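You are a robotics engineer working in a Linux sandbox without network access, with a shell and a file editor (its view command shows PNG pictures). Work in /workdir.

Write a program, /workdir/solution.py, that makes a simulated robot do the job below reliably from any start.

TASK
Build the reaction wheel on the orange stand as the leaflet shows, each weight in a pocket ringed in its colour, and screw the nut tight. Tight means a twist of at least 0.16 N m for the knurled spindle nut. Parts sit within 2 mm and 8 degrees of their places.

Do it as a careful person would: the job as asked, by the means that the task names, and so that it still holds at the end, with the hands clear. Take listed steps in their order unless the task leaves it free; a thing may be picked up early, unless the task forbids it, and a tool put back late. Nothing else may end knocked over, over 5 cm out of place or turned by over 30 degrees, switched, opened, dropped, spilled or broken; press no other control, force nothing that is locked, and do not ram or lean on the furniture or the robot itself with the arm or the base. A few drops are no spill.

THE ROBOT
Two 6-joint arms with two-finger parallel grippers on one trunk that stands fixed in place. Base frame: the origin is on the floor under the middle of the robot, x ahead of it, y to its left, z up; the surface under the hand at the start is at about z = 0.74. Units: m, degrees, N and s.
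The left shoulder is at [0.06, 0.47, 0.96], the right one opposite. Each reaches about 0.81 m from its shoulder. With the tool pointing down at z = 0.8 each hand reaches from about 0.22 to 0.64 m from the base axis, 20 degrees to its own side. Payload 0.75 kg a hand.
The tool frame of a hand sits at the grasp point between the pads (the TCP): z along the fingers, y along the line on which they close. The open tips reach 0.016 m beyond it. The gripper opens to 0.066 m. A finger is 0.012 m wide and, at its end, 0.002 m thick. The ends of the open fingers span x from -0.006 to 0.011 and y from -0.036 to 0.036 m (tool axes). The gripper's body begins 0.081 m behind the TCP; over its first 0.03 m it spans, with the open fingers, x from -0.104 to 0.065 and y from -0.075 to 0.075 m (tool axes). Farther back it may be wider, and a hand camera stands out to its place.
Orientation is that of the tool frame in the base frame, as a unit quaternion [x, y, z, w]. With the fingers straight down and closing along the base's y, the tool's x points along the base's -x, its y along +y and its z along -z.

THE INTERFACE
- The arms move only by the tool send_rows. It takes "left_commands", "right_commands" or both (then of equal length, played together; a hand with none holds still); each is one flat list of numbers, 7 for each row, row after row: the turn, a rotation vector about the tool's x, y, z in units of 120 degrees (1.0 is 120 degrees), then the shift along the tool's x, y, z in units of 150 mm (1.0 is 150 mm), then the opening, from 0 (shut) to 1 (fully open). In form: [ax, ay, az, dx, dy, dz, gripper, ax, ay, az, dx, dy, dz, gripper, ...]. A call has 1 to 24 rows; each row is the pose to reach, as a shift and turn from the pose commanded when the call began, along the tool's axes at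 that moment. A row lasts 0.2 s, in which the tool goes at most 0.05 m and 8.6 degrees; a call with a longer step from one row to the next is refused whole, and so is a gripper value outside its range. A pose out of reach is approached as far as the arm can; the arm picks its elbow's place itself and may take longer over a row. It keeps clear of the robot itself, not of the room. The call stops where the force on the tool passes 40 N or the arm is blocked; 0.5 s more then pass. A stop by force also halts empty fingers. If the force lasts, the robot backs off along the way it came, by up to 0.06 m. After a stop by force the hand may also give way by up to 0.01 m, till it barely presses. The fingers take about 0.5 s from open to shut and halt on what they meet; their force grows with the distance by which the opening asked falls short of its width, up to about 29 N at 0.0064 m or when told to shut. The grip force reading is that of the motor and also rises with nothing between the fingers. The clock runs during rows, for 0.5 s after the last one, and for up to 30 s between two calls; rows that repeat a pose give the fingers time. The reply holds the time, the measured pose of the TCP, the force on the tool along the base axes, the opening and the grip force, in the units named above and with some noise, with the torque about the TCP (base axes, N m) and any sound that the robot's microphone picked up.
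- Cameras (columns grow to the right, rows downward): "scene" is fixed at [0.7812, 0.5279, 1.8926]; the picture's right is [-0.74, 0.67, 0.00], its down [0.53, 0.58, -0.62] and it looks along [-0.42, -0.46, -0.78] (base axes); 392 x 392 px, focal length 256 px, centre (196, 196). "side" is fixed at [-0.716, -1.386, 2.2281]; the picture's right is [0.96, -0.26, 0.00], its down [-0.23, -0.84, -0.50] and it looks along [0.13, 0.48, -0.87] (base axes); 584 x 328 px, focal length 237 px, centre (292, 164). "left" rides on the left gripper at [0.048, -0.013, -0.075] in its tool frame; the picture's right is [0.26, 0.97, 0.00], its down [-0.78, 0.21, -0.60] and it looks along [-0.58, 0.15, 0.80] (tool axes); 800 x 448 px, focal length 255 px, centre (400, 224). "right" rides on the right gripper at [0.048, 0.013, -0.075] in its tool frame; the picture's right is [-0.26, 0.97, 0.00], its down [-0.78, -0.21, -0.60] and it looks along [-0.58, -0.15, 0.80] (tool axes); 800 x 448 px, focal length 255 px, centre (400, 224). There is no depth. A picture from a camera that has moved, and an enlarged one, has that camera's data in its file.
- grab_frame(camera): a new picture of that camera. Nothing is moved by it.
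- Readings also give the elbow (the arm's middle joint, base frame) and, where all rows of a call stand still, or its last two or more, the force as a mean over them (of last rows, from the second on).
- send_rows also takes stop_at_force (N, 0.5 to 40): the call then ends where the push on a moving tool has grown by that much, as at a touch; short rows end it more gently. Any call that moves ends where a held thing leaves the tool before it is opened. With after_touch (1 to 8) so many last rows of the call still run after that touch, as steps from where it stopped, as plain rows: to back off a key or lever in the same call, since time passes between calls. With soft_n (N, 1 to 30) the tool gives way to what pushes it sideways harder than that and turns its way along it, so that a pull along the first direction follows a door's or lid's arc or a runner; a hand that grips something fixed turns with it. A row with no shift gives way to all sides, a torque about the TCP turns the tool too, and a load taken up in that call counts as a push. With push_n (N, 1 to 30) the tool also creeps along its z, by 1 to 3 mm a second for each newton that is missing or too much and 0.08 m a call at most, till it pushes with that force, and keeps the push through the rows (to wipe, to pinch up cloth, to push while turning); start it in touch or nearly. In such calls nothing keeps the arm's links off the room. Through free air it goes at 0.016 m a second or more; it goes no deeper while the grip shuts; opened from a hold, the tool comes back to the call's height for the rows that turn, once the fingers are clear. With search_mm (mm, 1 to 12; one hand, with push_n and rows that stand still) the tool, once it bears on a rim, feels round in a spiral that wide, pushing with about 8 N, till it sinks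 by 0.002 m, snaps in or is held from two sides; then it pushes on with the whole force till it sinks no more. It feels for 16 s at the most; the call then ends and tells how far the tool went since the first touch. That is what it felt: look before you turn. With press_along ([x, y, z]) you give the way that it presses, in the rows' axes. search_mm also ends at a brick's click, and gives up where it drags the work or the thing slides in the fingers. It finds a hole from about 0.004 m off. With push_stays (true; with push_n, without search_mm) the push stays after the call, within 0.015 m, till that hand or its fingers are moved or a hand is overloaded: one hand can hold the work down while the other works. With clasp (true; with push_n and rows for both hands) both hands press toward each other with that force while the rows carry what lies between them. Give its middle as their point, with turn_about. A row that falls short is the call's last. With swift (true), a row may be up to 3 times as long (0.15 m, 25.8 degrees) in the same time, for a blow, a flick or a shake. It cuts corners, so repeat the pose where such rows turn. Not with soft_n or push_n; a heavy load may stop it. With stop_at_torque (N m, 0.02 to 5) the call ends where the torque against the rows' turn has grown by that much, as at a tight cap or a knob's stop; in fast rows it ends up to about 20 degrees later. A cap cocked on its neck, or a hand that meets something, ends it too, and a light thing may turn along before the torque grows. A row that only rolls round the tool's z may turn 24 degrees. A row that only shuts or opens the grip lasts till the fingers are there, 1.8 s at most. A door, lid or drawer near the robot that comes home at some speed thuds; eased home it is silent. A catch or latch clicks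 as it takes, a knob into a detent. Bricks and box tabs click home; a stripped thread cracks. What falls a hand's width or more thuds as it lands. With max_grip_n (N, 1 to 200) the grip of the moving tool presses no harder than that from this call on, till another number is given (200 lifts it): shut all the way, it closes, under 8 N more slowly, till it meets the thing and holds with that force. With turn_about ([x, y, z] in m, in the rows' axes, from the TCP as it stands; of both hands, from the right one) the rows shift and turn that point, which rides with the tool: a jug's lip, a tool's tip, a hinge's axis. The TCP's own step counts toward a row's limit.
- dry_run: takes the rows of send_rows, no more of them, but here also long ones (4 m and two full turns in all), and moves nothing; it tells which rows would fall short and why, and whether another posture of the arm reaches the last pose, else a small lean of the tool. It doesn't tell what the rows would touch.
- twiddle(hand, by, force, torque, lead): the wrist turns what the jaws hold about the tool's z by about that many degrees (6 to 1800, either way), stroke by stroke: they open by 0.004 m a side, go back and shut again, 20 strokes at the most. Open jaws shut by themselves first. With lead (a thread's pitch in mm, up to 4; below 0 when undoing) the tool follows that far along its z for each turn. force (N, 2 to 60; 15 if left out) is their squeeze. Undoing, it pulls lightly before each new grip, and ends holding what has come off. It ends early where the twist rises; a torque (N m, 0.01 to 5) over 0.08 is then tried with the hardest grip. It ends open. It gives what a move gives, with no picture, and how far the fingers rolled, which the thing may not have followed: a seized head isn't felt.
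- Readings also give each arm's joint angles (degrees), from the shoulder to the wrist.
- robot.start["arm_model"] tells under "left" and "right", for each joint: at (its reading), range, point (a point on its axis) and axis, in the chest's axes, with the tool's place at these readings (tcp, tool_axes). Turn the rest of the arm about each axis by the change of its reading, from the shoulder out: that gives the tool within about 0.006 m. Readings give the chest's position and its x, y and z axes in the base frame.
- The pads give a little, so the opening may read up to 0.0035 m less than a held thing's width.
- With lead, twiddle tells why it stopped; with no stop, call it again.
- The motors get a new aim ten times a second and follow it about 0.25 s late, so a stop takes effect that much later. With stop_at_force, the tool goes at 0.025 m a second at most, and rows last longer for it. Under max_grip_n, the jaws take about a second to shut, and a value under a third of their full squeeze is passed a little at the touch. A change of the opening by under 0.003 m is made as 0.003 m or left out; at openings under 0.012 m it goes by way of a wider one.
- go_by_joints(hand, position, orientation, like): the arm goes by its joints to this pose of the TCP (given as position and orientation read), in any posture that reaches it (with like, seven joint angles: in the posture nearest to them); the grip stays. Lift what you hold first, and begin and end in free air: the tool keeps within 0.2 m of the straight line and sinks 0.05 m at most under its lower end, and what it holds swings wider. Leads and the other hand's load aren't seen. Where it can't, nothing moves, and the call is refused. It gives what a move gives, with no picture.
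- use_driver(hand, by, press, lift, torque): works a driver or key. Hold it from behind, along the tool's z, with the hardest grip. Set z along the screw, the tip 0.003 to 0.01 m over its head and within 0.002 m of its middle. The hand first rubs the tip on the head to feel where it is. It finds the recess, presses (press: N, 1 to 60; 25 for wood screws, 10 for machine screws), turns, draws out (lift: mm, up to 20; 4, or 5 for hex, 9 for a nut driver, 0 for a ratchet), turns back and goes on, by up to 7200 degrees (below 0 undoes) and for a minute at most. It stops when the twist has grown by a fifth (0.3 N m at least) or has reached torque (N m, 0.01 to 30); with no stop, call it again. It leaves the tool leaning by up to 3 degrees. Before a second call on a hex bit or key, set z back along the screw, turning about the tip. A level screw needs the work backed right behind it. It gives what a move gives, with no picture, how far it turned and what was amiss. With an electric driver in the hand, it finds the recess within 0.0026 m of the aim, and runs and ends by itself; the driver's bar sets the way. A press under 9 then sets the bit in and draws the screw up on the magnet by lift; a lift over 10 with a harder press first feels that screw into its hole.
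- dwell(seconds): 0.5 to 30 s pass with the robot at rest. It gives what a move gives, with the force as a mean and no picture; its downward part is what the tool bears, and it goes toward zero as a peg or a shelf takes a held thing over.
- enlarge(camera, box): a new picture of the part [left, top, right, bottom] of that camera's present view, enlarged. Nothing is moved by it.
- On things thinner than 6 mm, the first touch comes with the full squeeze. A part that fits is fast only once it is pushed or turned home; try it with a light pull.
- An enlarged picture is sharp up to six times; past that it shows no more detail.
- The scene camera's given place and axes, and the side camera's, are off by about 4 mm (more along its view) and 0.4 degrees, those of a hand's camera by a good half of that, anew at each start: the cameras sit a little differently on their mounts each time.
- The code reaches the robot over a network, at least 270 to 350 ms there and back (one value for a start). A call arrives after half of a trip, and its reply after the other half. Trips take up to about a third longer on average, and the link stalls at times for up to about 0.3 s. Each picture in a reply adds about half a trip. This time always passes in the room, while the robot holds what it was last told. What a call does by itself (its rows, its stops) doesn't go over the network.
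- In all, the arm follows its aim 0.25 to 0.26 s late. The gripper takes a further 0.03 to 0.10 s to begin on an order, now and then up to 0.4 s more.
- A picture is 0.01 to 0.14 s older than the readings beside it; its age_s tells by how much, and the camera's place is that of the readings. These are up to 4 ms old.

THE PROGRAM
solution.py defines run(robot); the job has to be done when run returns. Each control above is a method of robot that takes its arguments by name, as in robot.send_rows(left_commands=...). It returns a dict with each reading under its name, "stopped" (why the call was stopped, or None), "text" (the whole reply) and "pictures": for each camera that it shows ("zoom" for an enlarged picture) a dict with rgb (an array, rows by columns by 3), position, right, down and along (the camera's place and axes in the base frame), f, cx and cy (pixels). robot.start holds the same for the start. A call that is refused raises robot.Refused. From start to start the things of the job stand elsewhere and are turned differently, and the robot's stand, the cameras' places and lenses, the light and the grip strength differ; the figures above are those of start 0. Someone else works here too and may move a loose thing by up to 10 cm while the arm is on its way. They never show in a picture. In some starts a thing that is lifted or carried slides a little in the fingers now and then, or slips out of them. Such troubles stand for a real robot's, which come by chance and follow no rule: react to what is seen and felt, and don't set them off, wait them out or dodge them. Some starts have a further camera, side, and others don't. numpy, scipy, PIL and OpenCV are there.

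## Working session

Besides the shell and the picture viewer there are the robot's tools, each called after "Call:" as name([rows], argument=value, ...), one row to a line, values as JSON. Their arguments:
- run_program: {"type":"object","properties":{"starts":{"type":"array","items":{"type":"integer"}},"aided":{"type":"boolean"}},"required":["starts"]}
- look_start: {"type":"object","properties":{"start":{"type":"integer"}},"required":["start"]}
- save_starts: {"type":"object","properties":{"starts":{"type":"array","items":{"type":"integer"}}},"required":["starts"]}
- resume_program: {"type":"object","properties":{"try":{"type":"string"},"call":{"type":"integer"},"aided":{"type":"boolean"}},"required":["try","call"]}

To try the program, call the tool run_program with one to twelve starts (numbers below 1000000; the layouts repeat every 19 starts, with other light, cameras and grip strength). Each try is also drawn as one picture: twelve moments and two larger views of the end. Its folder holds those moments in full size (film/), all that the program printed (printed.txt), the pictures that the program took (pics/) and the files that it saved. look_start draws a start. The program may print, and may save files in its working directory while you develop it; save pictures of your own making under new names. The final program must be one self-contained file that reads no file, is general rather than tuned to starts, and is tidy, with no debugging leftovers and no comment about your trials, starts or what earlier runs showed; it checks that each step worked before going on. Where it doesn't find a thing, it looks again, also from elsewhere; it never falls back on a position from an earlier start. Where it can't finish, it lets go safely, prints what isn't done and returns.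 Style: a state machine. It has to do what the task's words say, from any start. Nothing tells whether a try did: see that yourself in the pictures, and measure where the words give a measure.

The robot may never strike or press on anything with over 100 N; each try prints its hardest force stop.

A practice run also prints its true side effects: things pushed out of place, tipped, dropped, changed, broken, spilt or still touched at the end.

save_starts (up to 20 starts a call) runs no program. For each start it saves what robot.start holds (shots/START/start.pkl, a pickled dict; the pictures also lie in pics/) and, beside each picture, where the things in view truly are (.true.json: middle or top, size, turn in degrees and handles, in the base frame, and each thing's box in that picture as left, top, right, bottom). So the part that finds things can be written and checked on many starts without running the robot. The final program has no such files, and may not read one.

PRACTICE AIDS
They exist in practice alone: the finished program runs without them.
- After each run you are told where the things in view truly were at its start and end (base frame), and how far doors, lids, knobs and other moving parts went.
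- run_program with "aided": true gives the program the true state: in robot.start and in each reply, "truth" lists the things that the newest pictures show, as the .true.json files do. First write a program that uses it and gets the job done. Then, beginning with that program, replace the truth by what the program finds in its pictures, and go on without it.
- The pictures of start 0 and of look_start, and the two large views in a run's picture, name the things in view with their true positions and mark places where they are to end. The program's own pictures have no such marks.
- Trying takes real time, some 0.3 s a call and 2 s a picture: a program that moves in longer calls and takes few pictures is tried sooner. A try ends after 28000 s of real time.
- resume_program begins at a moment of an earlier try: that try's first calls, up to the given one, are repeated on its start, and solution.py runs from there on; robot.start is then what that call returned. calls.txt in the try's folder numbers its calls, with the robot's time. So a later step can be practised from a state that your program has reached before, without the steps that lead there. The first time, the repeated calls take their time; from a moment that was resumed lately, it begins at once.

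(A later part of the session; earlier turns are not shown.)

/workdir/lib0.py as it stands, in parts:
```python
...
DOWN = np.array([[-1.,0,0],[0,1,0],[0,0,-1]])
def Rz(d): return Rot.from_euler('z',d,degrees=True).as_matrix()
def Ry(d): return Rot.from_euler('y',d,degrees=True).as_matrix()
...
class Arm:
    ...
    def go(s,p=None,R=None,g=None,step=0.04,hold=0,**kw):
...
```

View /workdir/tmp/v.png

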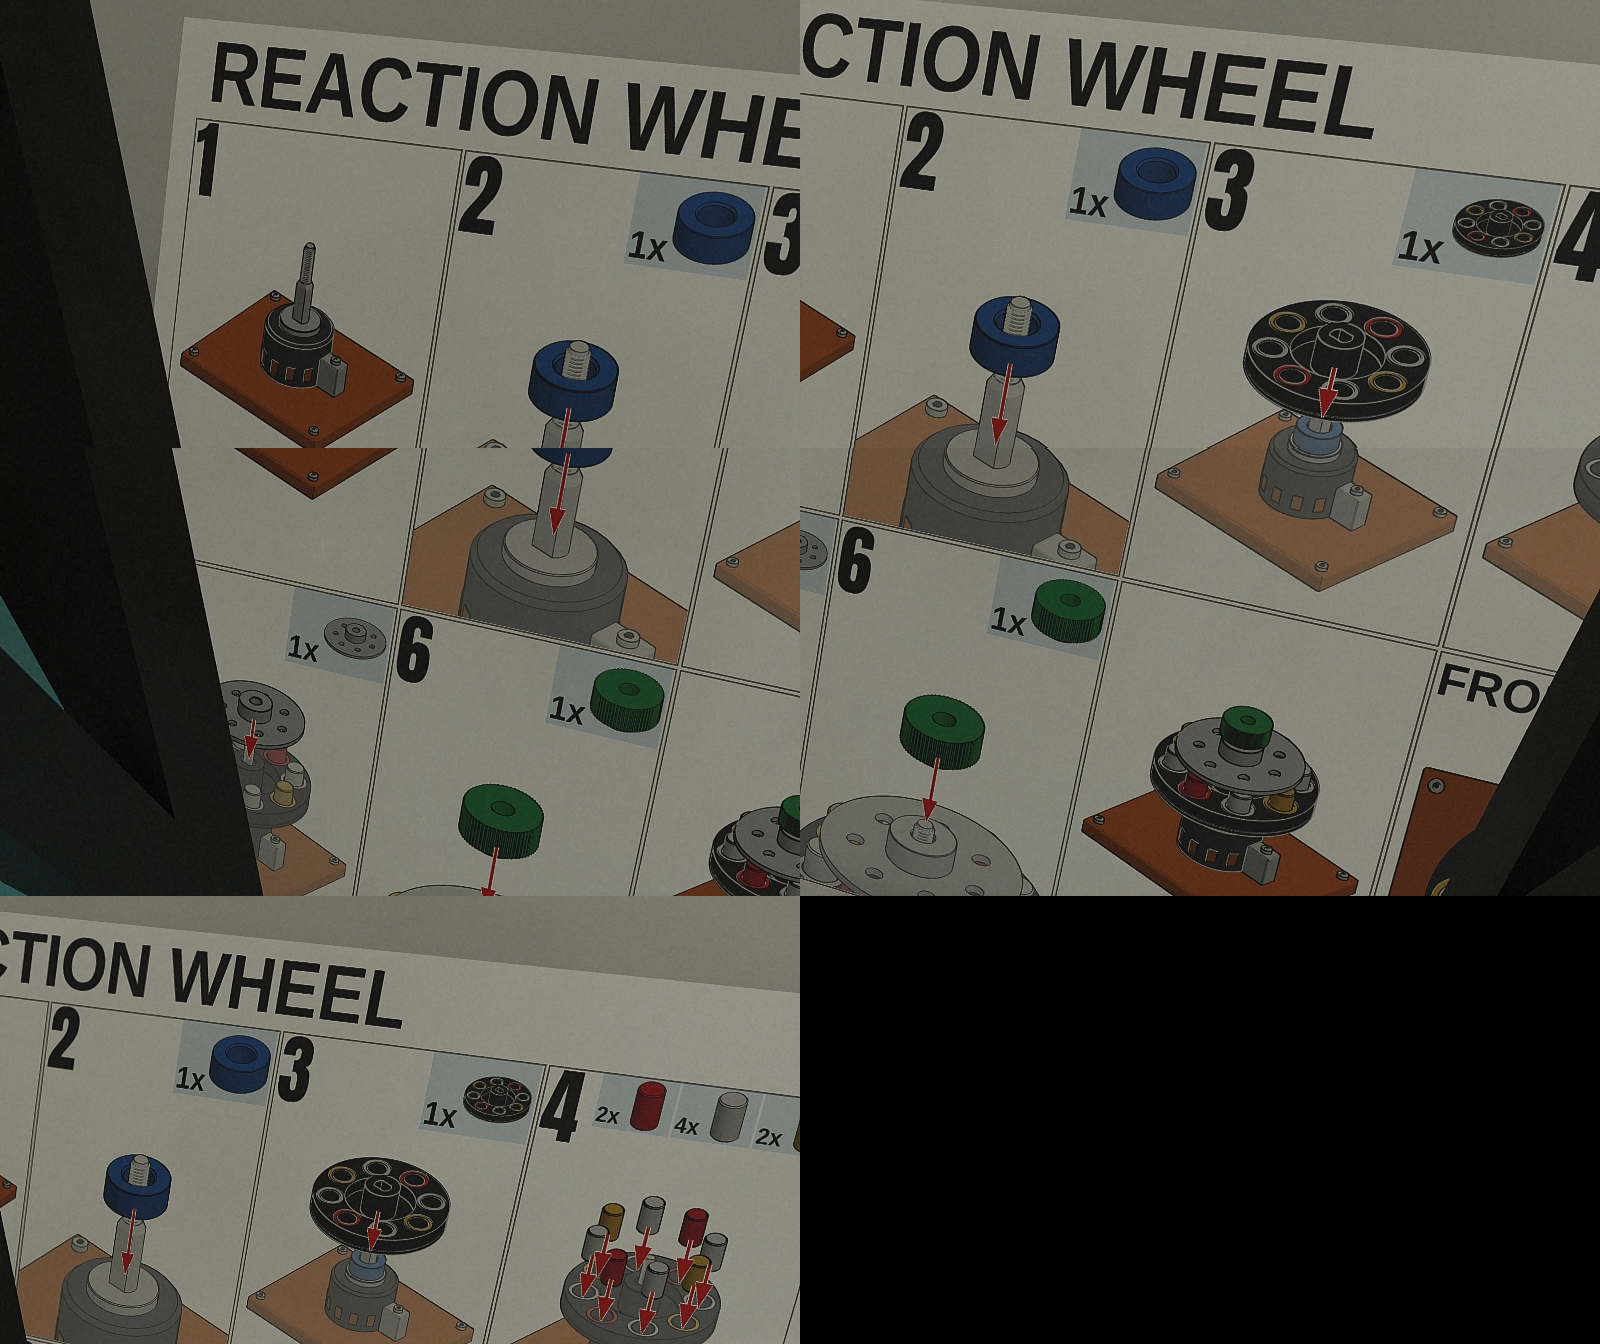

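View /workdir/tmp/v2.png

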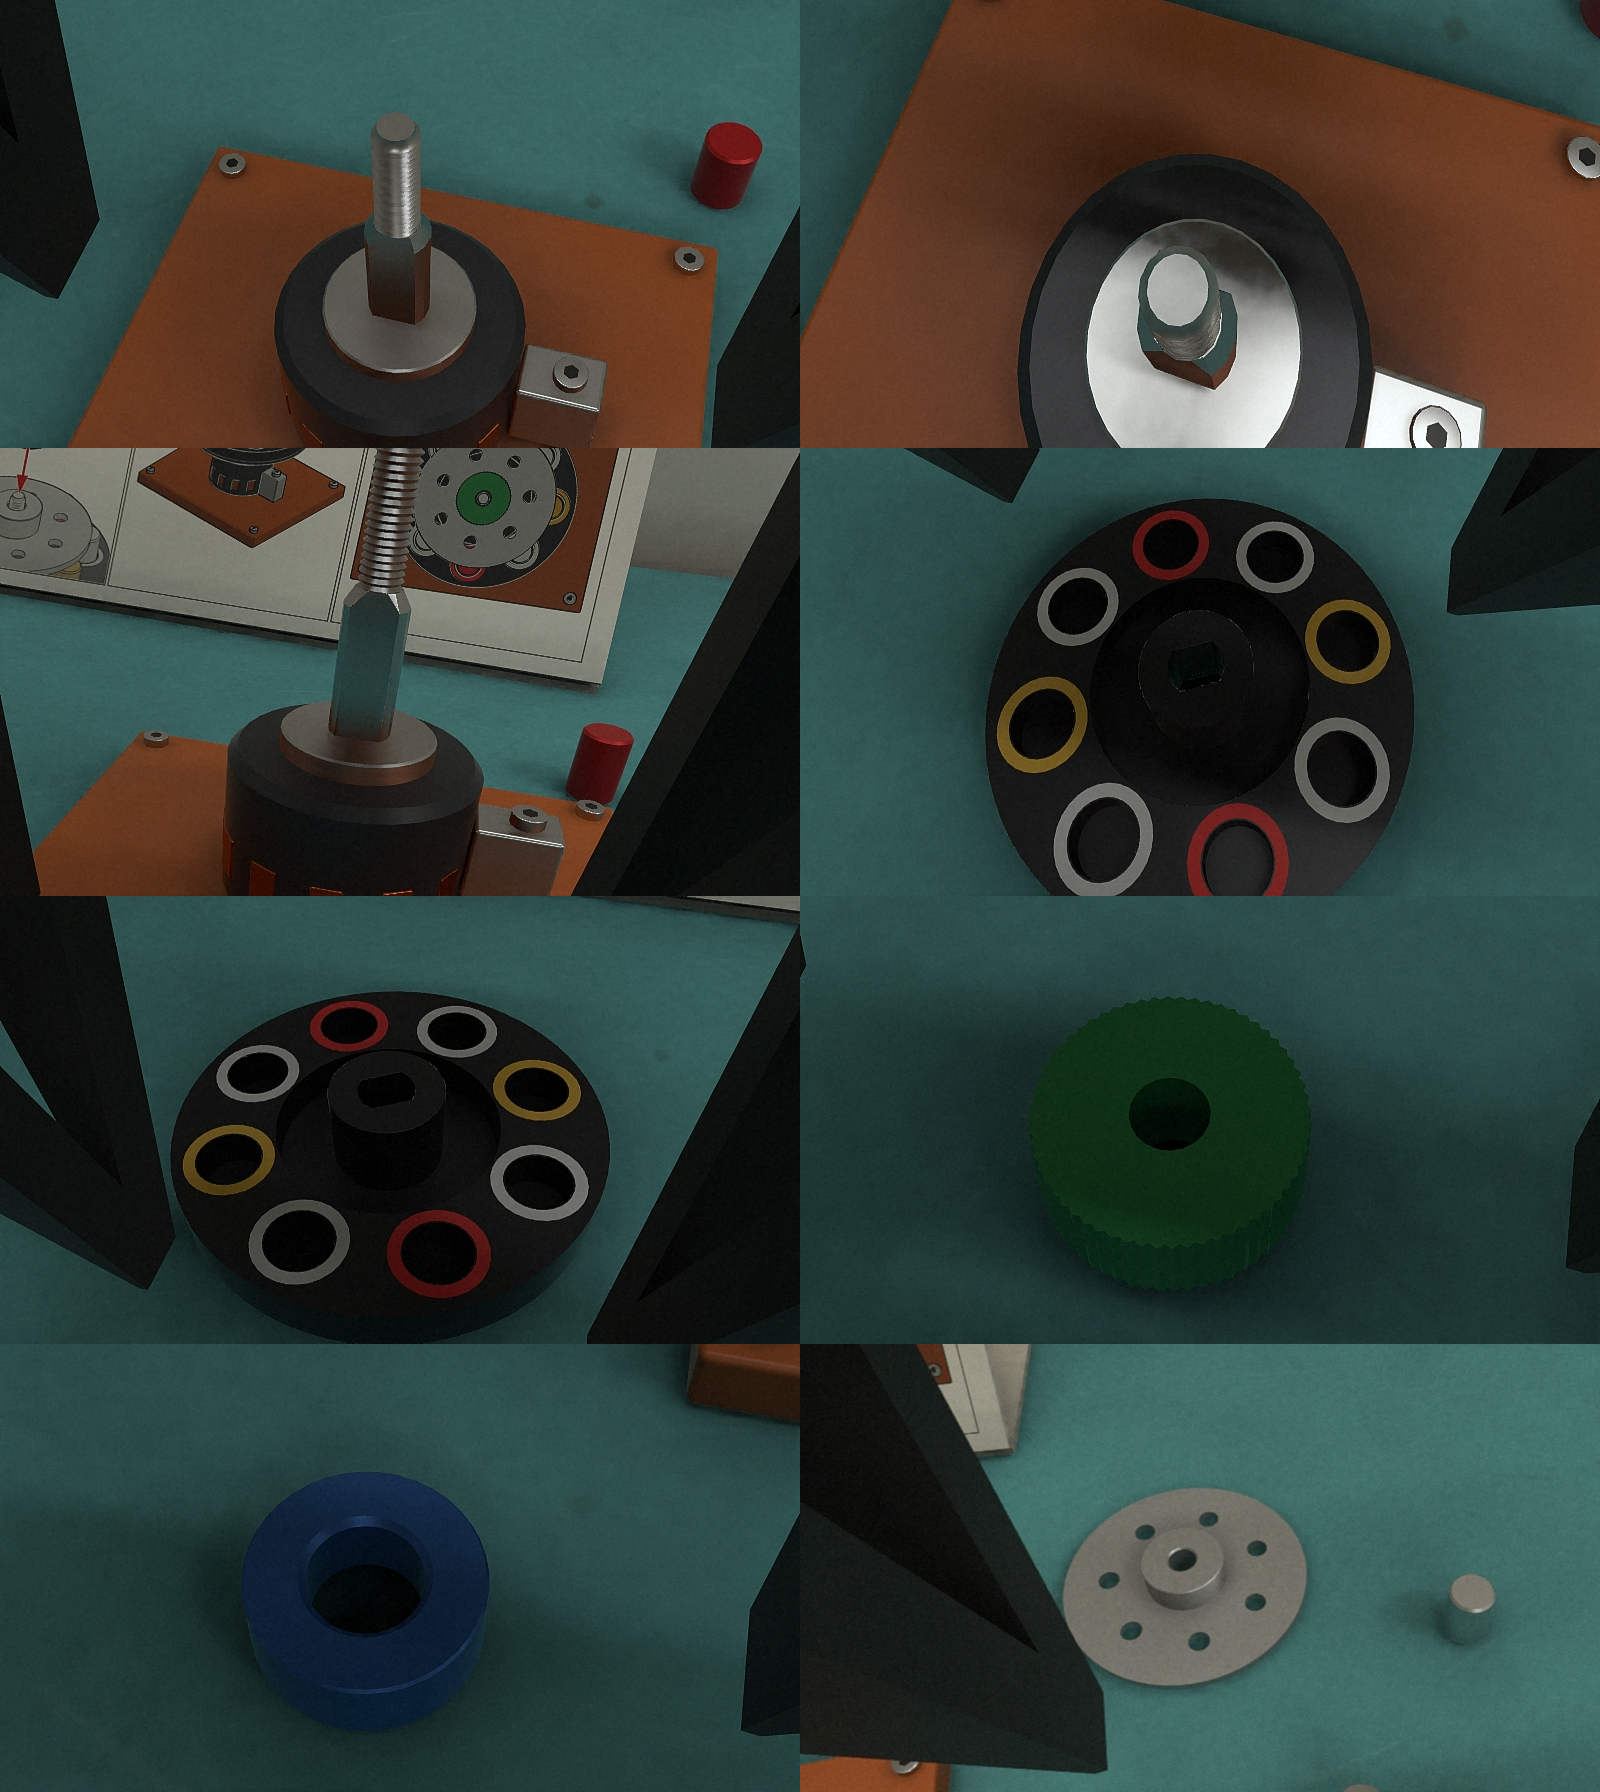

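```bash
cd /workdir; cat > kin.py <<'EOF'
import numpy as np, pickle
from scipy.spatial.transform import Rotation as Rot
def fk(model,q,chest=(0,0,0.96)):
    R=np.eye(3); t=np.zeros(3)
    for a,p,ax,qq in zip(model['at'],model['point'],model['axis'],q):
        ax=np.array(ax); n=np.linalg.norm(ax)
        if n<0.5: continue
        r=Rot.from_rotvec(ax/n*np.radians(qq-a)).as_matrix(); p=np.array(p)
        t=t+R@(p-r@p); R=R@r
    return R@np.array(model['tcp'])+t+np.array(chest), R@np.array(model['tool_axes']).T
if __name__=='__main__':
    np.set_printoptions(precision=4,suppress=True)
    for s in (0,1,5):
        d=pickle.load(open(f'shots/{s}/start.pkl','rb'))
        for side in ('left','right'):
            m=d['arm_model'][side]
            print(side,fk(m,[0,0,0,0,0,0,0]),fk(m,[0,0,0,90,0,0,0])[0])
    d=pickle.load(open(f'shots/0/start.pkl','rb'));m=d['arm_model']['left']
    print(fk(m,[47.6, 4.6, 0.0, 105.9, -34.2, 49.5, 66.1]), [0.421, 0.201, 0.9863])
    print(fk(m,[44.3, 40.0, 0.0, 63.4, -0.3, 77.0, 43.8]), [0.4396, 0.1012, 0.8821])
EOF
python3 kin.py; cd runs/004_start0/pics; for f in *right.json; do echo $f; cat $f; echo; done
```

```text
left (array([0.1196, 0.47  , 1.7598]), array([[ 1.    ,  0.0007, -0.0006],
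       [-0.0007,  1.0001,  0.0001],
       [ 0.0007,  0.    ,  1.    ]])) [0.6193 0.47   1.26  ]
right (array([ 0.1194, -0.47  ,  1.7597]), array([[ 1.    , -0.0009, -0.0008],
       [ 0.0009,  1.    , -0.0001],
       [ 0.0008, -0.    ,  1.    ]])) [ 0.6192 -0.47    1.2602]
left (array([0.1195, 0.47  , 1.7597]), array([[ 1.    ,  0.0008, -0.0009],
       [-0.0008,  1.    , -0.    ],
       [ 0.0008, -0.    ,  1.    ]])) [0.6193 0.47   1.2601]
right (array([ 0.1195, -0.47  ,  1.7597]), array([[ 1.    , -0.001 , -0.0008],
       [ 0.001 ,  1.    ,  0.    ],
       [ 0.0008, -0.    ,  1.    ]])) [ 0.6193 -0.47    1.2601]
left (array([0.1194, 0.47  , 1.7597]), array([[ 1.    ,  0.0009, -0.0008],
       [-0.0009,  1.    , -0.0001],
       [ 0.0009,  0.    ,  1.    ]])) [0.6192 0.4699 1.2601]
right (array([ 0.1196, -0.4699,  1.7596]), array([[ 1.    , -0.0008, -0.0008],
       [ 0.0008,  1.    , -0.0001],
       [ 0.0007, -0.    ,  1.    ]])) [ 0.6192 -0.4699  1.26  ]
(array([0.4211, 0.2012, 0.9861]), array([[-0.816 , -0.0079,  0.5779],
       [-0.0085,  1.    ,  0.0018],
       [-0.5779, -0.0035, -0.8161]])) [0.421, 0.201, 0.9863]
(array([0.4393, 0.1013, 0.8822]), array([[-0.9999,  0.0093, -0.0007],
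       [ 0.0093,  1.    ,  0.0087],
       [ 0.0007,  0.0086, -1.    ]])) [0.4396, 0.1012, 0.8821]
000_right.json
{"position": [0.2868, -0.098, 1.0932], "right": [0.2522, 0.9676, -0.0148], "down": [0.782, -0.1948, 0.5921], "along": [0.57, -0.1609, -0.8057], "f": 254.7, "cx": 400.0, "cy": 224.0, "age_s": 0.03}
038_right.json
{"position": [0.4352, -0.0432, 0.9595], "right": [0.2546, 0.9671, -0.002], "down": [0.7767, -0.2032, 0.596], "along": [0.576, -0.1533, -0.8029], "f": 254.7, "cx": 400.0, "cy": 224.0, "age_s": 0.027}
041_right.json
{"position": [0.3658, -0.0737, 0.925], "right": [0.2514, 0.9677, -0.0205], "down": [0.7853, -0.1914, 0.5887], "along": [0.5657, -0.1641, -0.8081], "f": 254.7, "cx": 400.0, "cy": 224.0, "age_s": 0.036}
```

```bash
cd /workdir; python3 - <<'EOF'
import json,pickle,numpy as np,cv2
# rough stand positions from the orange blob in whichever fixed camera is nearest
for s in range(19):
    d=pickle.load(open(f'shots/{s}/start.pkl','rb'))
    out=[]
    for c in ('scene','side'):
        p=d['pictures'][c]
        xs,ys=np.meshgrid(np.arange(0.3,0.7,0.002),np.arange(-0.1,0.3,0.002),indexing='ij')
        P=np.stack([xs,ys,0*xs+0.748],-1)-p['position']
        z=P@p['along'];u=p['cx']+p['f']*(P@p['right'])/z;v=p['cy']+p['f']*(P@p['down'])/z
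        im=cv2.remap(p['rgb'],(u-.5).astype('f'),(v-.5).astype('f'),cv2.INTER_LINEAR).astype(float)
        m=(im[...,0]>1.3*im[...,1])&(im[...,0]>60)
        n,l,st,ce=cv2.connectedComponentsWithStats(m.astype('u1'))
        if n>1:
            k=1+np.argmax(st[1:,4]); out.append((c,round(0.3+0.002*(st[k,1]+st[k,3]/2),3),round(-0.1+0.002*(st[k,0]+st[k,2]/2),3),int(st[k,4])))
    print(s,out)
EOF
```

```text
0 [('scene', np.float64(0.496), np.float64(0.118), 2676), ('side', np.float64(0.466), np.float64(0.122), 851)]
1 [('scene', np.float64(0.463), np.float64(0.066), 2316), ('side', np.float64(0.488), np.float64(0.095), 3003)]
2 [('scene', np.float64(0.488), np.float64(0.081), 2442), ('side', np.float64(0.482), np.float64(0.105), 3040)]
3 [('scene', np.float64(0.498), np.float64(0.109), 2714), ('side', np.float64(0.495), np.float64(0.091), 2709)]
4 [('scene', np.float64(0.491), np.float64(0.111), 2698), ('side', np.float64(0.465), np.float64(0.063), 2925)]
5 [('scene', np.float64(0.494), np.float64(0.108), 2727), ('side', np.float64(0.483), np.float64(0.122), 2362)]
6 [('scene', np.float64(0.466), np.float64(0.101), 2477), ('side', np.float64(0.489), np.float64(0.098), 2530)]
7 [('scene', np.float64(0.494), np.float64(0.113), 2605), ('side', np.float64(0.492), np.float64(0.104), 2745)]
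8 [('scene', np.float64(0.495), np.float64(0.089), 2053), ('side', np.float64(0.483), np.float64(0.089), 2563)]
9 [('scene', np.float64(0.497), np.float64(0.108), 2240), ('side', np.float64(0.491), np.float64(0.08), 2178)]
10 [('scene', np.float64(0.501), np.float64(0.1), 2425), ('side', np.float64(0.488), np.float64(0.107), 2403)]
11 [('scene', np.float64(0.467), np.float64(0.1), 1296), ('side', np.float64(0.502), np.float64(0.112), 2567)]
12 [('scene', np.float64(0.491), np.float64(0.112), 2812), ('side', np.float64(0.485), np.float64(0.109), 2620)]
13 [('scene', np.float64(0.508), np.float64(0.111), 2397), ('side', np.float64(0.494), np.float64(0.081), 2868)]
14 [('scene', np.float64(0.474), np.float64(0.109), 2355), ('side', np.float64(0.494), np.float64(0.107), 2503)]
15 [('scene', np.float64(0.495), np.float64(0.132), 2032), ('side', np.float64(0.49), np.float64(0.093), 2705)]
16 [('scene', np.float64(0.508), np.float64(0.12), 2862), ('side', np.float64(0.5), np.float64(0.102), 1834)]
17 [('scene', np.float64(0.494), np.float64(0.104), 2793), ('side', np.float64(0.496), np.float64(0.097), 3020)]
18 [('scene', np.float64(0.502), np.float64(0.118), 2750), ('side', np.float64(0.49), np.float64(0.117), 2942)]
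```

```bash
cd /workdir; cat lib0.py > solution.py; cat >> solution.py <<'EOF'
LOG=[]
def snap(robot,arm,tag):
    r=robot.grab_frame(camera=arm.side)
    pic=r['pictures'][arm.side]
    LOG.append(dict(tag=tag,side=arm.side,pic=pic,read={k:v for k,v in arm.last.items() if k.startswith(arm.side)},truth=r.get('truth'),cmd=(arm.p.copy(),arm.R.copy())))
def ori(side,p,tilt,daz=0):
    sy=0.47 if side=='left' else -0.47
    return Rz(math.degrees(math.atan2(p[1]-sy,p[0]-0.06))+daz)@Ry(-tilt)@DOWN
def run(robot):
    L=Arm(robot,'left'); Rr=Arm(robot,'right')
    rng=np.random.default_rng(0)
    T={t['name']:np.array(t['centre']) for t in robot.start['truth']}
    W=T['pocketed reaction wheel']; S=np.array([0.495,0.108,0.78])
    Rr.go([0.3,-0.3,1.0])
    def view(arm,c,tilt,daz,dist,tag):
        R=ori(arm.side,c,tilt,daz)
        cam=np.array([0.048,-0.013 if arm.side=='left' else 0.013,-0.075])
        ray=np.array([-0.2,0.05 if arm.side=='left' else -0.05,1.0]); ray/=np.linalg.norm(ray)
        p=c-R@(cam+ray*dist)
        arm.go(p,R,hold=2); snap(robot,arm,tag)
    for tilt,daz,dist in [(0,0,.2),(15,0,.2),(30,0,.2),(45,0,.22),(30,0,.2),(15,0,.2),(0,0,.2),(0,40,.2),(0,0,.2),(0,-40,.2),(0,0,.2),(20,35,.2),(20,-35,.2),(20,0,.3),(20,0,.2),(20,0,.18),(0,90,.2),(0,-70,.2)]:
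        view(L,S,tilt,daz,dist,'stand')
    for tilt,daz,dist in [(0,0,.2),(0,0,.14),(15,0,.14),(30,0,.16),(15,0,.14),(0,0,.14),(0,40,.14),(0,-40,.14),(20,-30,.16),(20,30,.16),(0,0,.25)]:
        view(L,W,tilt,daz,dist,'wheel')
    for c in ([0.38,0.0,0.76],[0.45,-0.06,0.76]):
        for tilt,daz,dist in [(10,0,.2),(30,0,.2),(45,0,.2)]:
            view(L,np.array(c),tilt,daz,dist,'weights')
    L.go([0.3,0.3,1.0],DOWN)
    for c in ([0.38,-0.05,0.76],[0.5,-0.08,0.76],[0.58,-0.03,0.76]):
        for tilt,daz,dist in [(10,0,.2),(25,0,.2),(45,0,.2),(25,-30,.16)]:
            view(Rr,np.array(c),tilt,daz,dist,'weights')
    pickle.dump(LOG,open('log.pkl','wb'))
EOF
```

```text
(no output)
```

Call:
run_program(starts=[0,3,5], aided=true)

```text
start 0: the program ran to its end; ended at 124 s after 96 calls; force stops 0; side effects: none; picture: runs/005_start0/film.png
truly, at the start (base frame, m): spacer ring middle [0.4, 0.207, 0.745], turned -93.0 degrees; pocketed reaction wheel middle [0.555, 0.369, 0.751], turned -61.0 degrees; brass rim weight middle [0.371, -0.063, 0.75], turned -86.0 degrees; steel rim weight middle [0.369, 0.055, 0.75], turned -113.0 degrees; aluminium rim weight middle [0.327, -0.113, 0.75], turned -63.0 degrees; steel rim weight middle [0.552, -0.109, 0.75], turned -74.0 degrees; brass rim weight middle [0.382, -0.005, 0.75], turned -55.0 degrees; steel rim weight middle [0.397, -0.145, 0.75], turned -106.0 degrees; steel rim weight middle [0.497, -0.061, 0.75], turned -85.0 degrees; clamp disc middle [0.589, -0.025, 0.746], turned -84.0 degrees; knurled spindle nut middle [0.513, 0.229, 0.747], turned -57.0 degrees
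truly, at the end (base frame, m): pocketed reaction wheel middle [0.555, 0.369, 0.751], turned -61.0 degrees; brass rim weight middle [0.371, -0.063, 0.75], turned -86.0 degrees; aluminium rim weight middle [0.327, -0.113, 0.75], turned -63.0 degrees; steel rim weight middle [0.552, -0.109, 0.75], turned -74.0 degrees; brass rim weight middle [0.382, -0.005, 0.75], turned -55.0 degrees; steel rim weight middle [0.397, -0.145, 0.75], turned -106.0 degrees; aluminium rim weight middle [0.573, 0.045, 0.75], turned -112.0 degrees; steel rim weight middle [0.497, -0.061, 0.75], turned -85.0 degrees; clamp disc middle [0.589, -0.025, 0.746], turned -84.0 degrees; knurled spindle nut middle [0.513, 0.229, 0.747], turned -57.0 degrees; leaflet middle [0.773, 0.233, 0.873], turned -95.0 degrees

start 3: the program ran to its end; ended at 131 s after 96 calls; force stops 0; side effects: none; picture: runs/005_start3/film.png
truly, at the start (base frame, m): spacer ring middle [0.4, 0.159, 0.745], turned -94.0 degrees; pocketed reaction wheel middle [0.557, 0.341, 0.751], turned -68.0 degrees; brass rim weight middle [0.602, -0.006, 0.75], turned -104.0 degrees; steel rim weight middle [0.343, 0.092, 0.75], turned -115.0 degrees; aluminium rim weight middle [0.378, -0.114, 0.75], turned -53.0 degrees; brass rim weight middle [0.319, -0.05, 0.75], turned -66.0 degrees; steel rim weight middle [0.415, -0.125, 0.75], turned -105.0 degrees; aluminium rim weight middle [0.452, -0.032, 0.75], turned -62.0 degrees; steel rim weight middle [0.376, 0.018, 0.75], turned -110.0 degrees; clamp disc middle [0.621, -0.092, 0.746], turned -84.0 degrees; knurled spindle nut middle [0.607, 0.19, 0.747], turned -87.0 degrees
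truly, at the end (base frame, m): spacer ring middle [0.4, 0.159, 0.745], turned -94.0 degrees; pocketed reaction wheel middle [0.557, 0.341, 0.751], turned -68.0 degrees; brass rim weight middle [0.602, -0.006, 0.75], turned -104.0 degrees; aluminium rim weight middle [0.378, -0.114, 0.75], turned -53.0 degrees; steel rim weight middle [0.558, 0.016, 0.75], turned -75.0 degrees; steel rim weight middle [0.415, -0.125, 0.75], turned -105.0 degrees; aluminium rim weight middle [0.452, -0.032, 0.75], turned -62.0 degrees; steel rim weight middle [0.376, 0.018, 0.75], turned -110.0 degrees; clamp disc middle [0.621, -0.092, 0.746], turned -84.0 degrees; knurled spindle nut middle [0.607, 0.19, 0.747], turned -87.0 degrees; leaflet middle [0.759, 0.187, 0.873], turned -92.0 degrees

start 5: the program ran to its end; ended at 132 s after 96 calls; force stops 0; side effects: none; picture: runs/005_start5/film.png
truly, at the start (base frame, m): spacer ring middle [0.402, 0.204, 0.745], turned -114.0 degrees; pocketed reaction wheel middle [0.433, 0.337, 0.751], turned -55.0 degrees; brass rim weight middle [0.539, -0.067, 0.75], turned -120.0 degrees; steel rim weight middle [0.551, -0.013, 0.75], turned -97.0 degrees; aluminium rim weight middle [0.445, -0.169, 0.75], turned -118.0 degrees; steel rim weight middle [0.391, 0.022, 0.75], turned -108.0 degrees; brass rim weight middle [0.329, -0.023, 0.75], turned -82.0 degrees; steel rim weight middle [0.382, -0.15, 0.75], turned -69.0 degrees; aluminium rim weight middle [0.591, 0.112, 0.75], turned -96.0 degrees; steel rim weight middle [0.504, -0.103, 0.75], turned -61.0 degrees; clamp disc middle [0.621, 0.016, 0.746], turned -90.0 degrees; knurled spindle nut middle [0.568, 0.284, 0.747], turned -93.0 degrees
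truly, at the end (base frame, m): pocketed reaction wheel middle [0.433, 0.337, 0.751], turned -55.0 degrees; brass rim weight middle [0.539, -0.067, 0.75], turned -120.0 degrees; steel rim weight middle [0.551, -0.013, 0.75], turned -97.0 degrees; aluminium rim weight middle [0.445, -0.169, 0.75], turned -118.0 degrees; steel rim weight middle [0.382, -0.15, 0.75], turned -69.0 degrees; aluminium rim weight middle [0.591, 0.112, 0.75], turned -96.0 degrees; steel rim weight middle [0.504, -0.103, 0.75], turned -61.0 degrees; clamp disc middle [0.621, 0.016, 0.746], turned -90.0 degrees; knurled spindle nut middle [0.568, 0.284, 0.747], turned -93.0 degrees; leaflet middle [0.785, 0.198, 0.873], turned -94.0 degrees
```

```bash
cd /workdir; ls -la runs/005_start0 | head; python3 - <<'EOF'
import pickle,numpy as np
from PIL import Image
L=pickle.load(open('runs/005_start5/log.pkl','rb'))
idx=[0,2,3,7,9,16,19,21,30,36,41,45]
im=Image.new('RGB',(1800,336*4))
for k,i in enumerate(idx):
    im.paste(Image.fromarray(L[i]['pic']['rgb']).resize((600,336),Image.LANCZOS),(600*(k%3),336*(k//3)))
im.save('tmp/v.png')
np.set_printoptions(precision=1,suppress=True)
from scipy.spatial.transform import Rotation as Rot
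for i,e in enumerate(L):
    s=e['side'];r=e['read']
    print(i,e['tag'],(np.array(r[s+'_position'])-e['cmd'][0])*1000,Rot.from_matrix(Rot.from_quat(r[s+'_orientation']).as_matrix()@e['cmd'][1].T).as_rotvec(degrees=True),r[s+'_joint angles'],r[s+'_mean force'])
EOF
```

```text
total 50580
drwxr-xr-x 4 agent agent     4096 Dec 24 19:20 .
drwxr-xr-x 8 agent agent     4096 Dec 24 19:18 ..
-rw-r--r-- 1 agent agent     1975 Jan  1  1970 calls.txt
drwxr-xr-x 2 agent agent     4096 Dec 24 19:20 film
-rw-r--r-- 1 agent agent  1096251 Jan  1  1970 film.png
-rw-r--r-- 1 agent agent 50671282 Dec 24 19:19 log.pkl
drwxr-xr-x 2 agent agent     4096 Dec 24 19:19 pics
-rw-r--r-- 1 agent agent        0 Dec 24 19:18 printed.txt
-rw-r--r-- 1 agent agent     3322 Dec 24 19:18 solution.py
0 stand [-1.  -1.5  0. ] [-0.1 -0.1  0.1] [39.6, 52.8, 0.0, 36.0, 0.1, 91.2, 0.0] [-4.29, 3.6, -0.64]
1 stand [ -1.8  -0.9 -11.3] [0.8 1.2 0.2] [39.6, 32.7, 0.0, 76.5, 0.1, 57.2, 0.0] [3.17, -2.87, -0.79]
2 stand [-1.8 -1.1 -8.7] [ 0.9  1.  -0. ] [39.6, 21.3, 0.0, 101.5, 0.2, 28.5, -0.4] [2.61, -2.14, -0.95]
3 stand [-0.5 -0.7 -6.2] [0.7 0.8 0.2] [39.6, 13.1, 0.0, 123.6, 1.7, -0.7, -1.7] [2.0, -1.57, -1.59]
4 stand [-3.3 -0.2 -0.2] [-0.1  0.2 -0.1] [39.5, 19.8, 0.0, 102.4, 0.9, 27.9, -1.1] [-1.84, 1.58, 0.18]
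5 stand [-2.2 -1.1  0.4] [-0.2  0.5 -0.4] [39.4, 31.2, 0.0, 77.0, 0.7, 57.1, -1.0] [-2.41, 1.62, 0.22]
6 stand [-0.  -0.7  0. ] [-0.2  0.2 -0. ] [39.4, 53.0, 0.0, 35.6, 0.2, 91.5, -0.4] [-3.94, 3.2, -0.36]
7 stand [ -2.1  -1.6 -13.1] [ 0.8  1.1 -0.3] [39.1, 52.9, 0.0, 38.2, 0.2, 90.4, 38.9] [3.32, -2.7, -0.69]
8 stand [ 0.1  0.7 -1. ] [-0.   0.3  0.5] [39.3, 53.0, 0.0, 35.7, 0.2, 91.6, -0.1] [-4.48, 3.9, -0.64]
9 stand [ 1.4 -0.1 -1.5] [-0.   0.3  0.3] [39.9, 53.6, 0.0, 34.7, 0.2, 92.0, -39.6] [2.66, -1.82, 1.1]
10 stand [-2.  -1.2 -5.3] [ 0.4  0.7 -0.5] [39.6, 53.6, 0.0, 35.4, 0.2, 91.8, -0.6] [-0.4, 0.27, -0.21]
11 stand [ -0.8  -0.2 -10.5] [ 0.8  1.2 -0.3] [46.3, 31.8, 0.0, 79.4, -15.5, 56.0, 48.4] [3.5, -3.67, -0.77]
12 stand [-1.8  0.9  0.1] [0.1 0.1 0.1] [32.7, 30.8, 0.0, 79.2, 16.0, 56.0, -49.3] [-3.09, 2.01, -0.3]
13 stand [ 2.5 -1.1 -6.8] [ 0.2  0.8 -0.1] [39.7, 13.4, 0.0, 91.0, 0.5, 56.3, -0.4] [3.03, -2.53, -0.05]
14 stand [-3.6  2.  -0.3] [ 0.1  0.6 -0.1] [39.4, 26.4, 0.0, 86.7, 0.6, 47.6, -0.8] [-2.33, 1.87, -0.25]
15 stand [-3.9  1.4 -0.4] [ 0.2  0.7 -0.1] [39.3, 29.6, 0.0, 84.7, 0.6, 46.4, -0.9] [-2.84, 2.01, 0.08]
16 stand [-1.  -1.7  0.3] [ 0.2  0.1 -0.7] [39.1, 48.5, 0.0, 44.1, -0.1, 87.6, 88.7] [-4.87, 3.69, -0.56]
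17 stand [ 2.1 -0.2 -0.7] [-0.1  0.2  0.4] [40.3, 52.5, 0.0, 36.6, 0.3, 91.0, -69.2] [-3.35, 2.83, -0.62]
18 wheel [-0.9 -2.2 -6. ] [ 0.   0.8 -0.4] [19.4, 18.8, 0.0, 103.2, 0.3, 58.8, -0.8] [3.52, -1.36, -1.02]
19 wheel [-1.4 -3.   1.8] [-0.2  0.3  0. ] [19.1, 25.9, 0.0, 103.2, 0.4, 51.1, -0.8] [-1.16, 0.42, 0.6]
20 wheel [-1.2 -2.4 -4.9] [-0.2  1.2 -0.2] [18.7, 18.0, 0.0, 119.7, 1.7, 28.4, -2.5] [2.37, -1.05, -1.46]
21 wheel [-0.5 -3.2 -3.2] [-0.2  1.  -0.3] [18.7, 8.3, 0.0, 137.0, 10.8, 5.8, -11.5] [1.79, -0.83, -1.48]
22 wheel [-1.9 -2.3  0.1] [-0.6  0.2  0. ] [18.7, 16.8, 0.0, 120.6, 1.9, 27.7, -2.5] [-2.27, 0.77, 0.36]
23 wheel [-1.7 -0.9  0.2] [-0.5  0.2  0.2] [18.7, 25.8, 0.0, 103.7, 0.8, 50.5, -1.4] [-2.19, 0.83, 0.68]
24 wheel [-1.7 -3.  -5.8] [-0.3  1.  -0.3] [17.3, 25.8, 0.0, 105.2, 0.7, 49.9, 36.8] [2.67, -1.21, -1.34]
25 wheel [-2.8 -0.7 -0.7] [-0.5  0.5  0.5] [20.7, 25.8, 0.0, 104.0, 0.8, 50.7, -38.9] [-2.12, 1.06, -0.12]
26 wheel [-0.8 -2.6 -3.6] [-0.4  0.9 -0.1] [12.1, 13.8, 0.0, 123.1, 25.5, 30.3, -58.2] [2.68, -0.38, -0.93]
27 wheel [-2.1  0.3  0.2] [-0.5  0.1 -0.1] [25.7, 11.7, 0.0, 125.5, -23.8, 28.5, 55.6] [-2.33, 1.33, 0.41]
28 wheel [-2.7 -0.6 -1.1] [-0.4  0.2 -0.1] [19.5, 11.6, 0.0, 102.4, 0.5, 66.0, -0.5] [-2.52, 0.58, -0.38]
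29 weights [-1.6  0.8  0.4] [ 0.3  0.2 -0.2] [55.5, 38.3, 0.0, 67.2, 0.0, 64.9, -0.4] [-2.3, 3.2, -0.42]
30 weights [-0.9 -0.7 -7.8] [ 1.1  0.5 -0.4] [55.4, 23.8, 0.0, 101.7, 0.7, 25.8, -1.3] [1.78, -2.98, -1.27]
31 weights [-0.9 -0.7 -6. ] [ 0.7  0.4 -0.1] [55.4, 20.3, 0.0, 120.3, -2.9, -4.8, 2.6] [1.28, -2.26, -1.9]Traceback (most recent call last):
  File "<stdin>", line 13, in <module>
KeyError: 'left_mean force'
```

View /workdir/tmp/v.png

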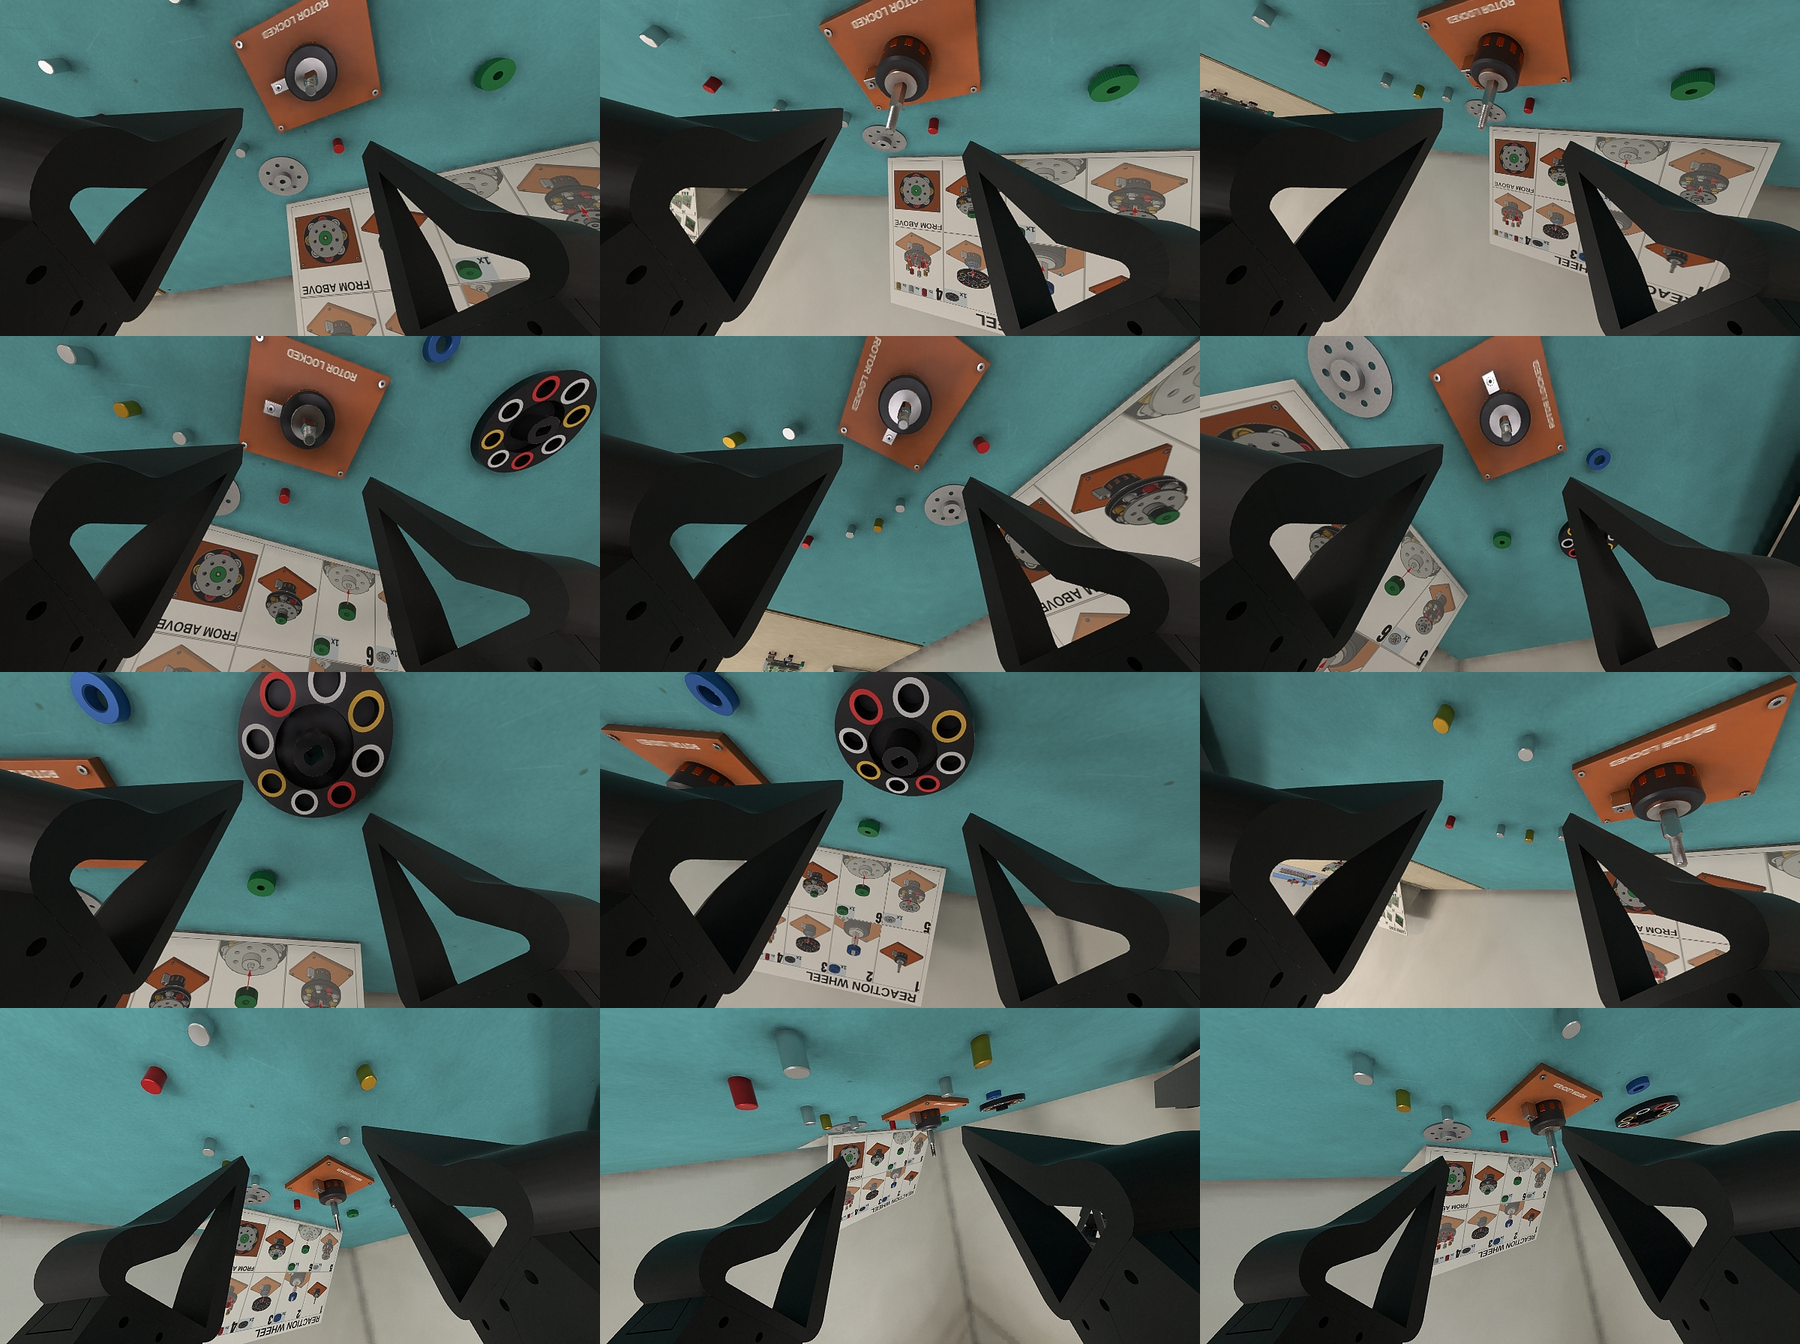

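```bash
cd /workdir; cat > ef.py <<'EOF'
import numpy as np, cv2, pickle
from scipy.spatial.transform import Rotation as Rot
from scipy.optimize import least_squares
def cam_of(pic):
    return np.array([pic['right'],pic['down'],pic['along']]).T, np.array(pic['position'])
def ortho(R):
    u,_,vt=np.linalg.svd(R); return u@vt
def project(pic,Pc):
    return np.stack([pic['cx']+pic['f']*Pc[...,0]/Pc[...,2],pic['cy']+pic['f']*Pc[...,1]/Pc[...,2]],-1)
def samp(img,uv):
    sh=uv.shape[:-1]
    m=(uv.reshape(-1,uv.shape[-2],2)-0.5).astype(np.float32)
    return cv2.remap(img,m[...,0],m[...,1],cv2.INTER_LINEAR,borderMode=cv2.BORDER_REPLICATE).reshape(*sh,-1)
def blobs(mask,minA=6):
    n,l,st,ce=cv2.connectedComponentsWithStats(mask.astype('u1'))
    return [(ce[k]+0.5,st[k],l==k) for k in range(1,n) if st[k,4]>=minA]
EOF
python3 - <<'EOF'
import pickle,numpy as np,cv2
from ef import *
from PIL import Image
L=pickle.load(open('runs/005_start5/log.pkl','rb'))
a=L[7]['pic']['rgb'][0:220,280:800]
b=L[13]['pic']['rgb'][0:220,280:800]
Image.fromarray(np.vstack([a,b])).resize((1560,1320),Image.BICUBIC).save('tmp/v.png')
EOF
```

```text
(no output)
```

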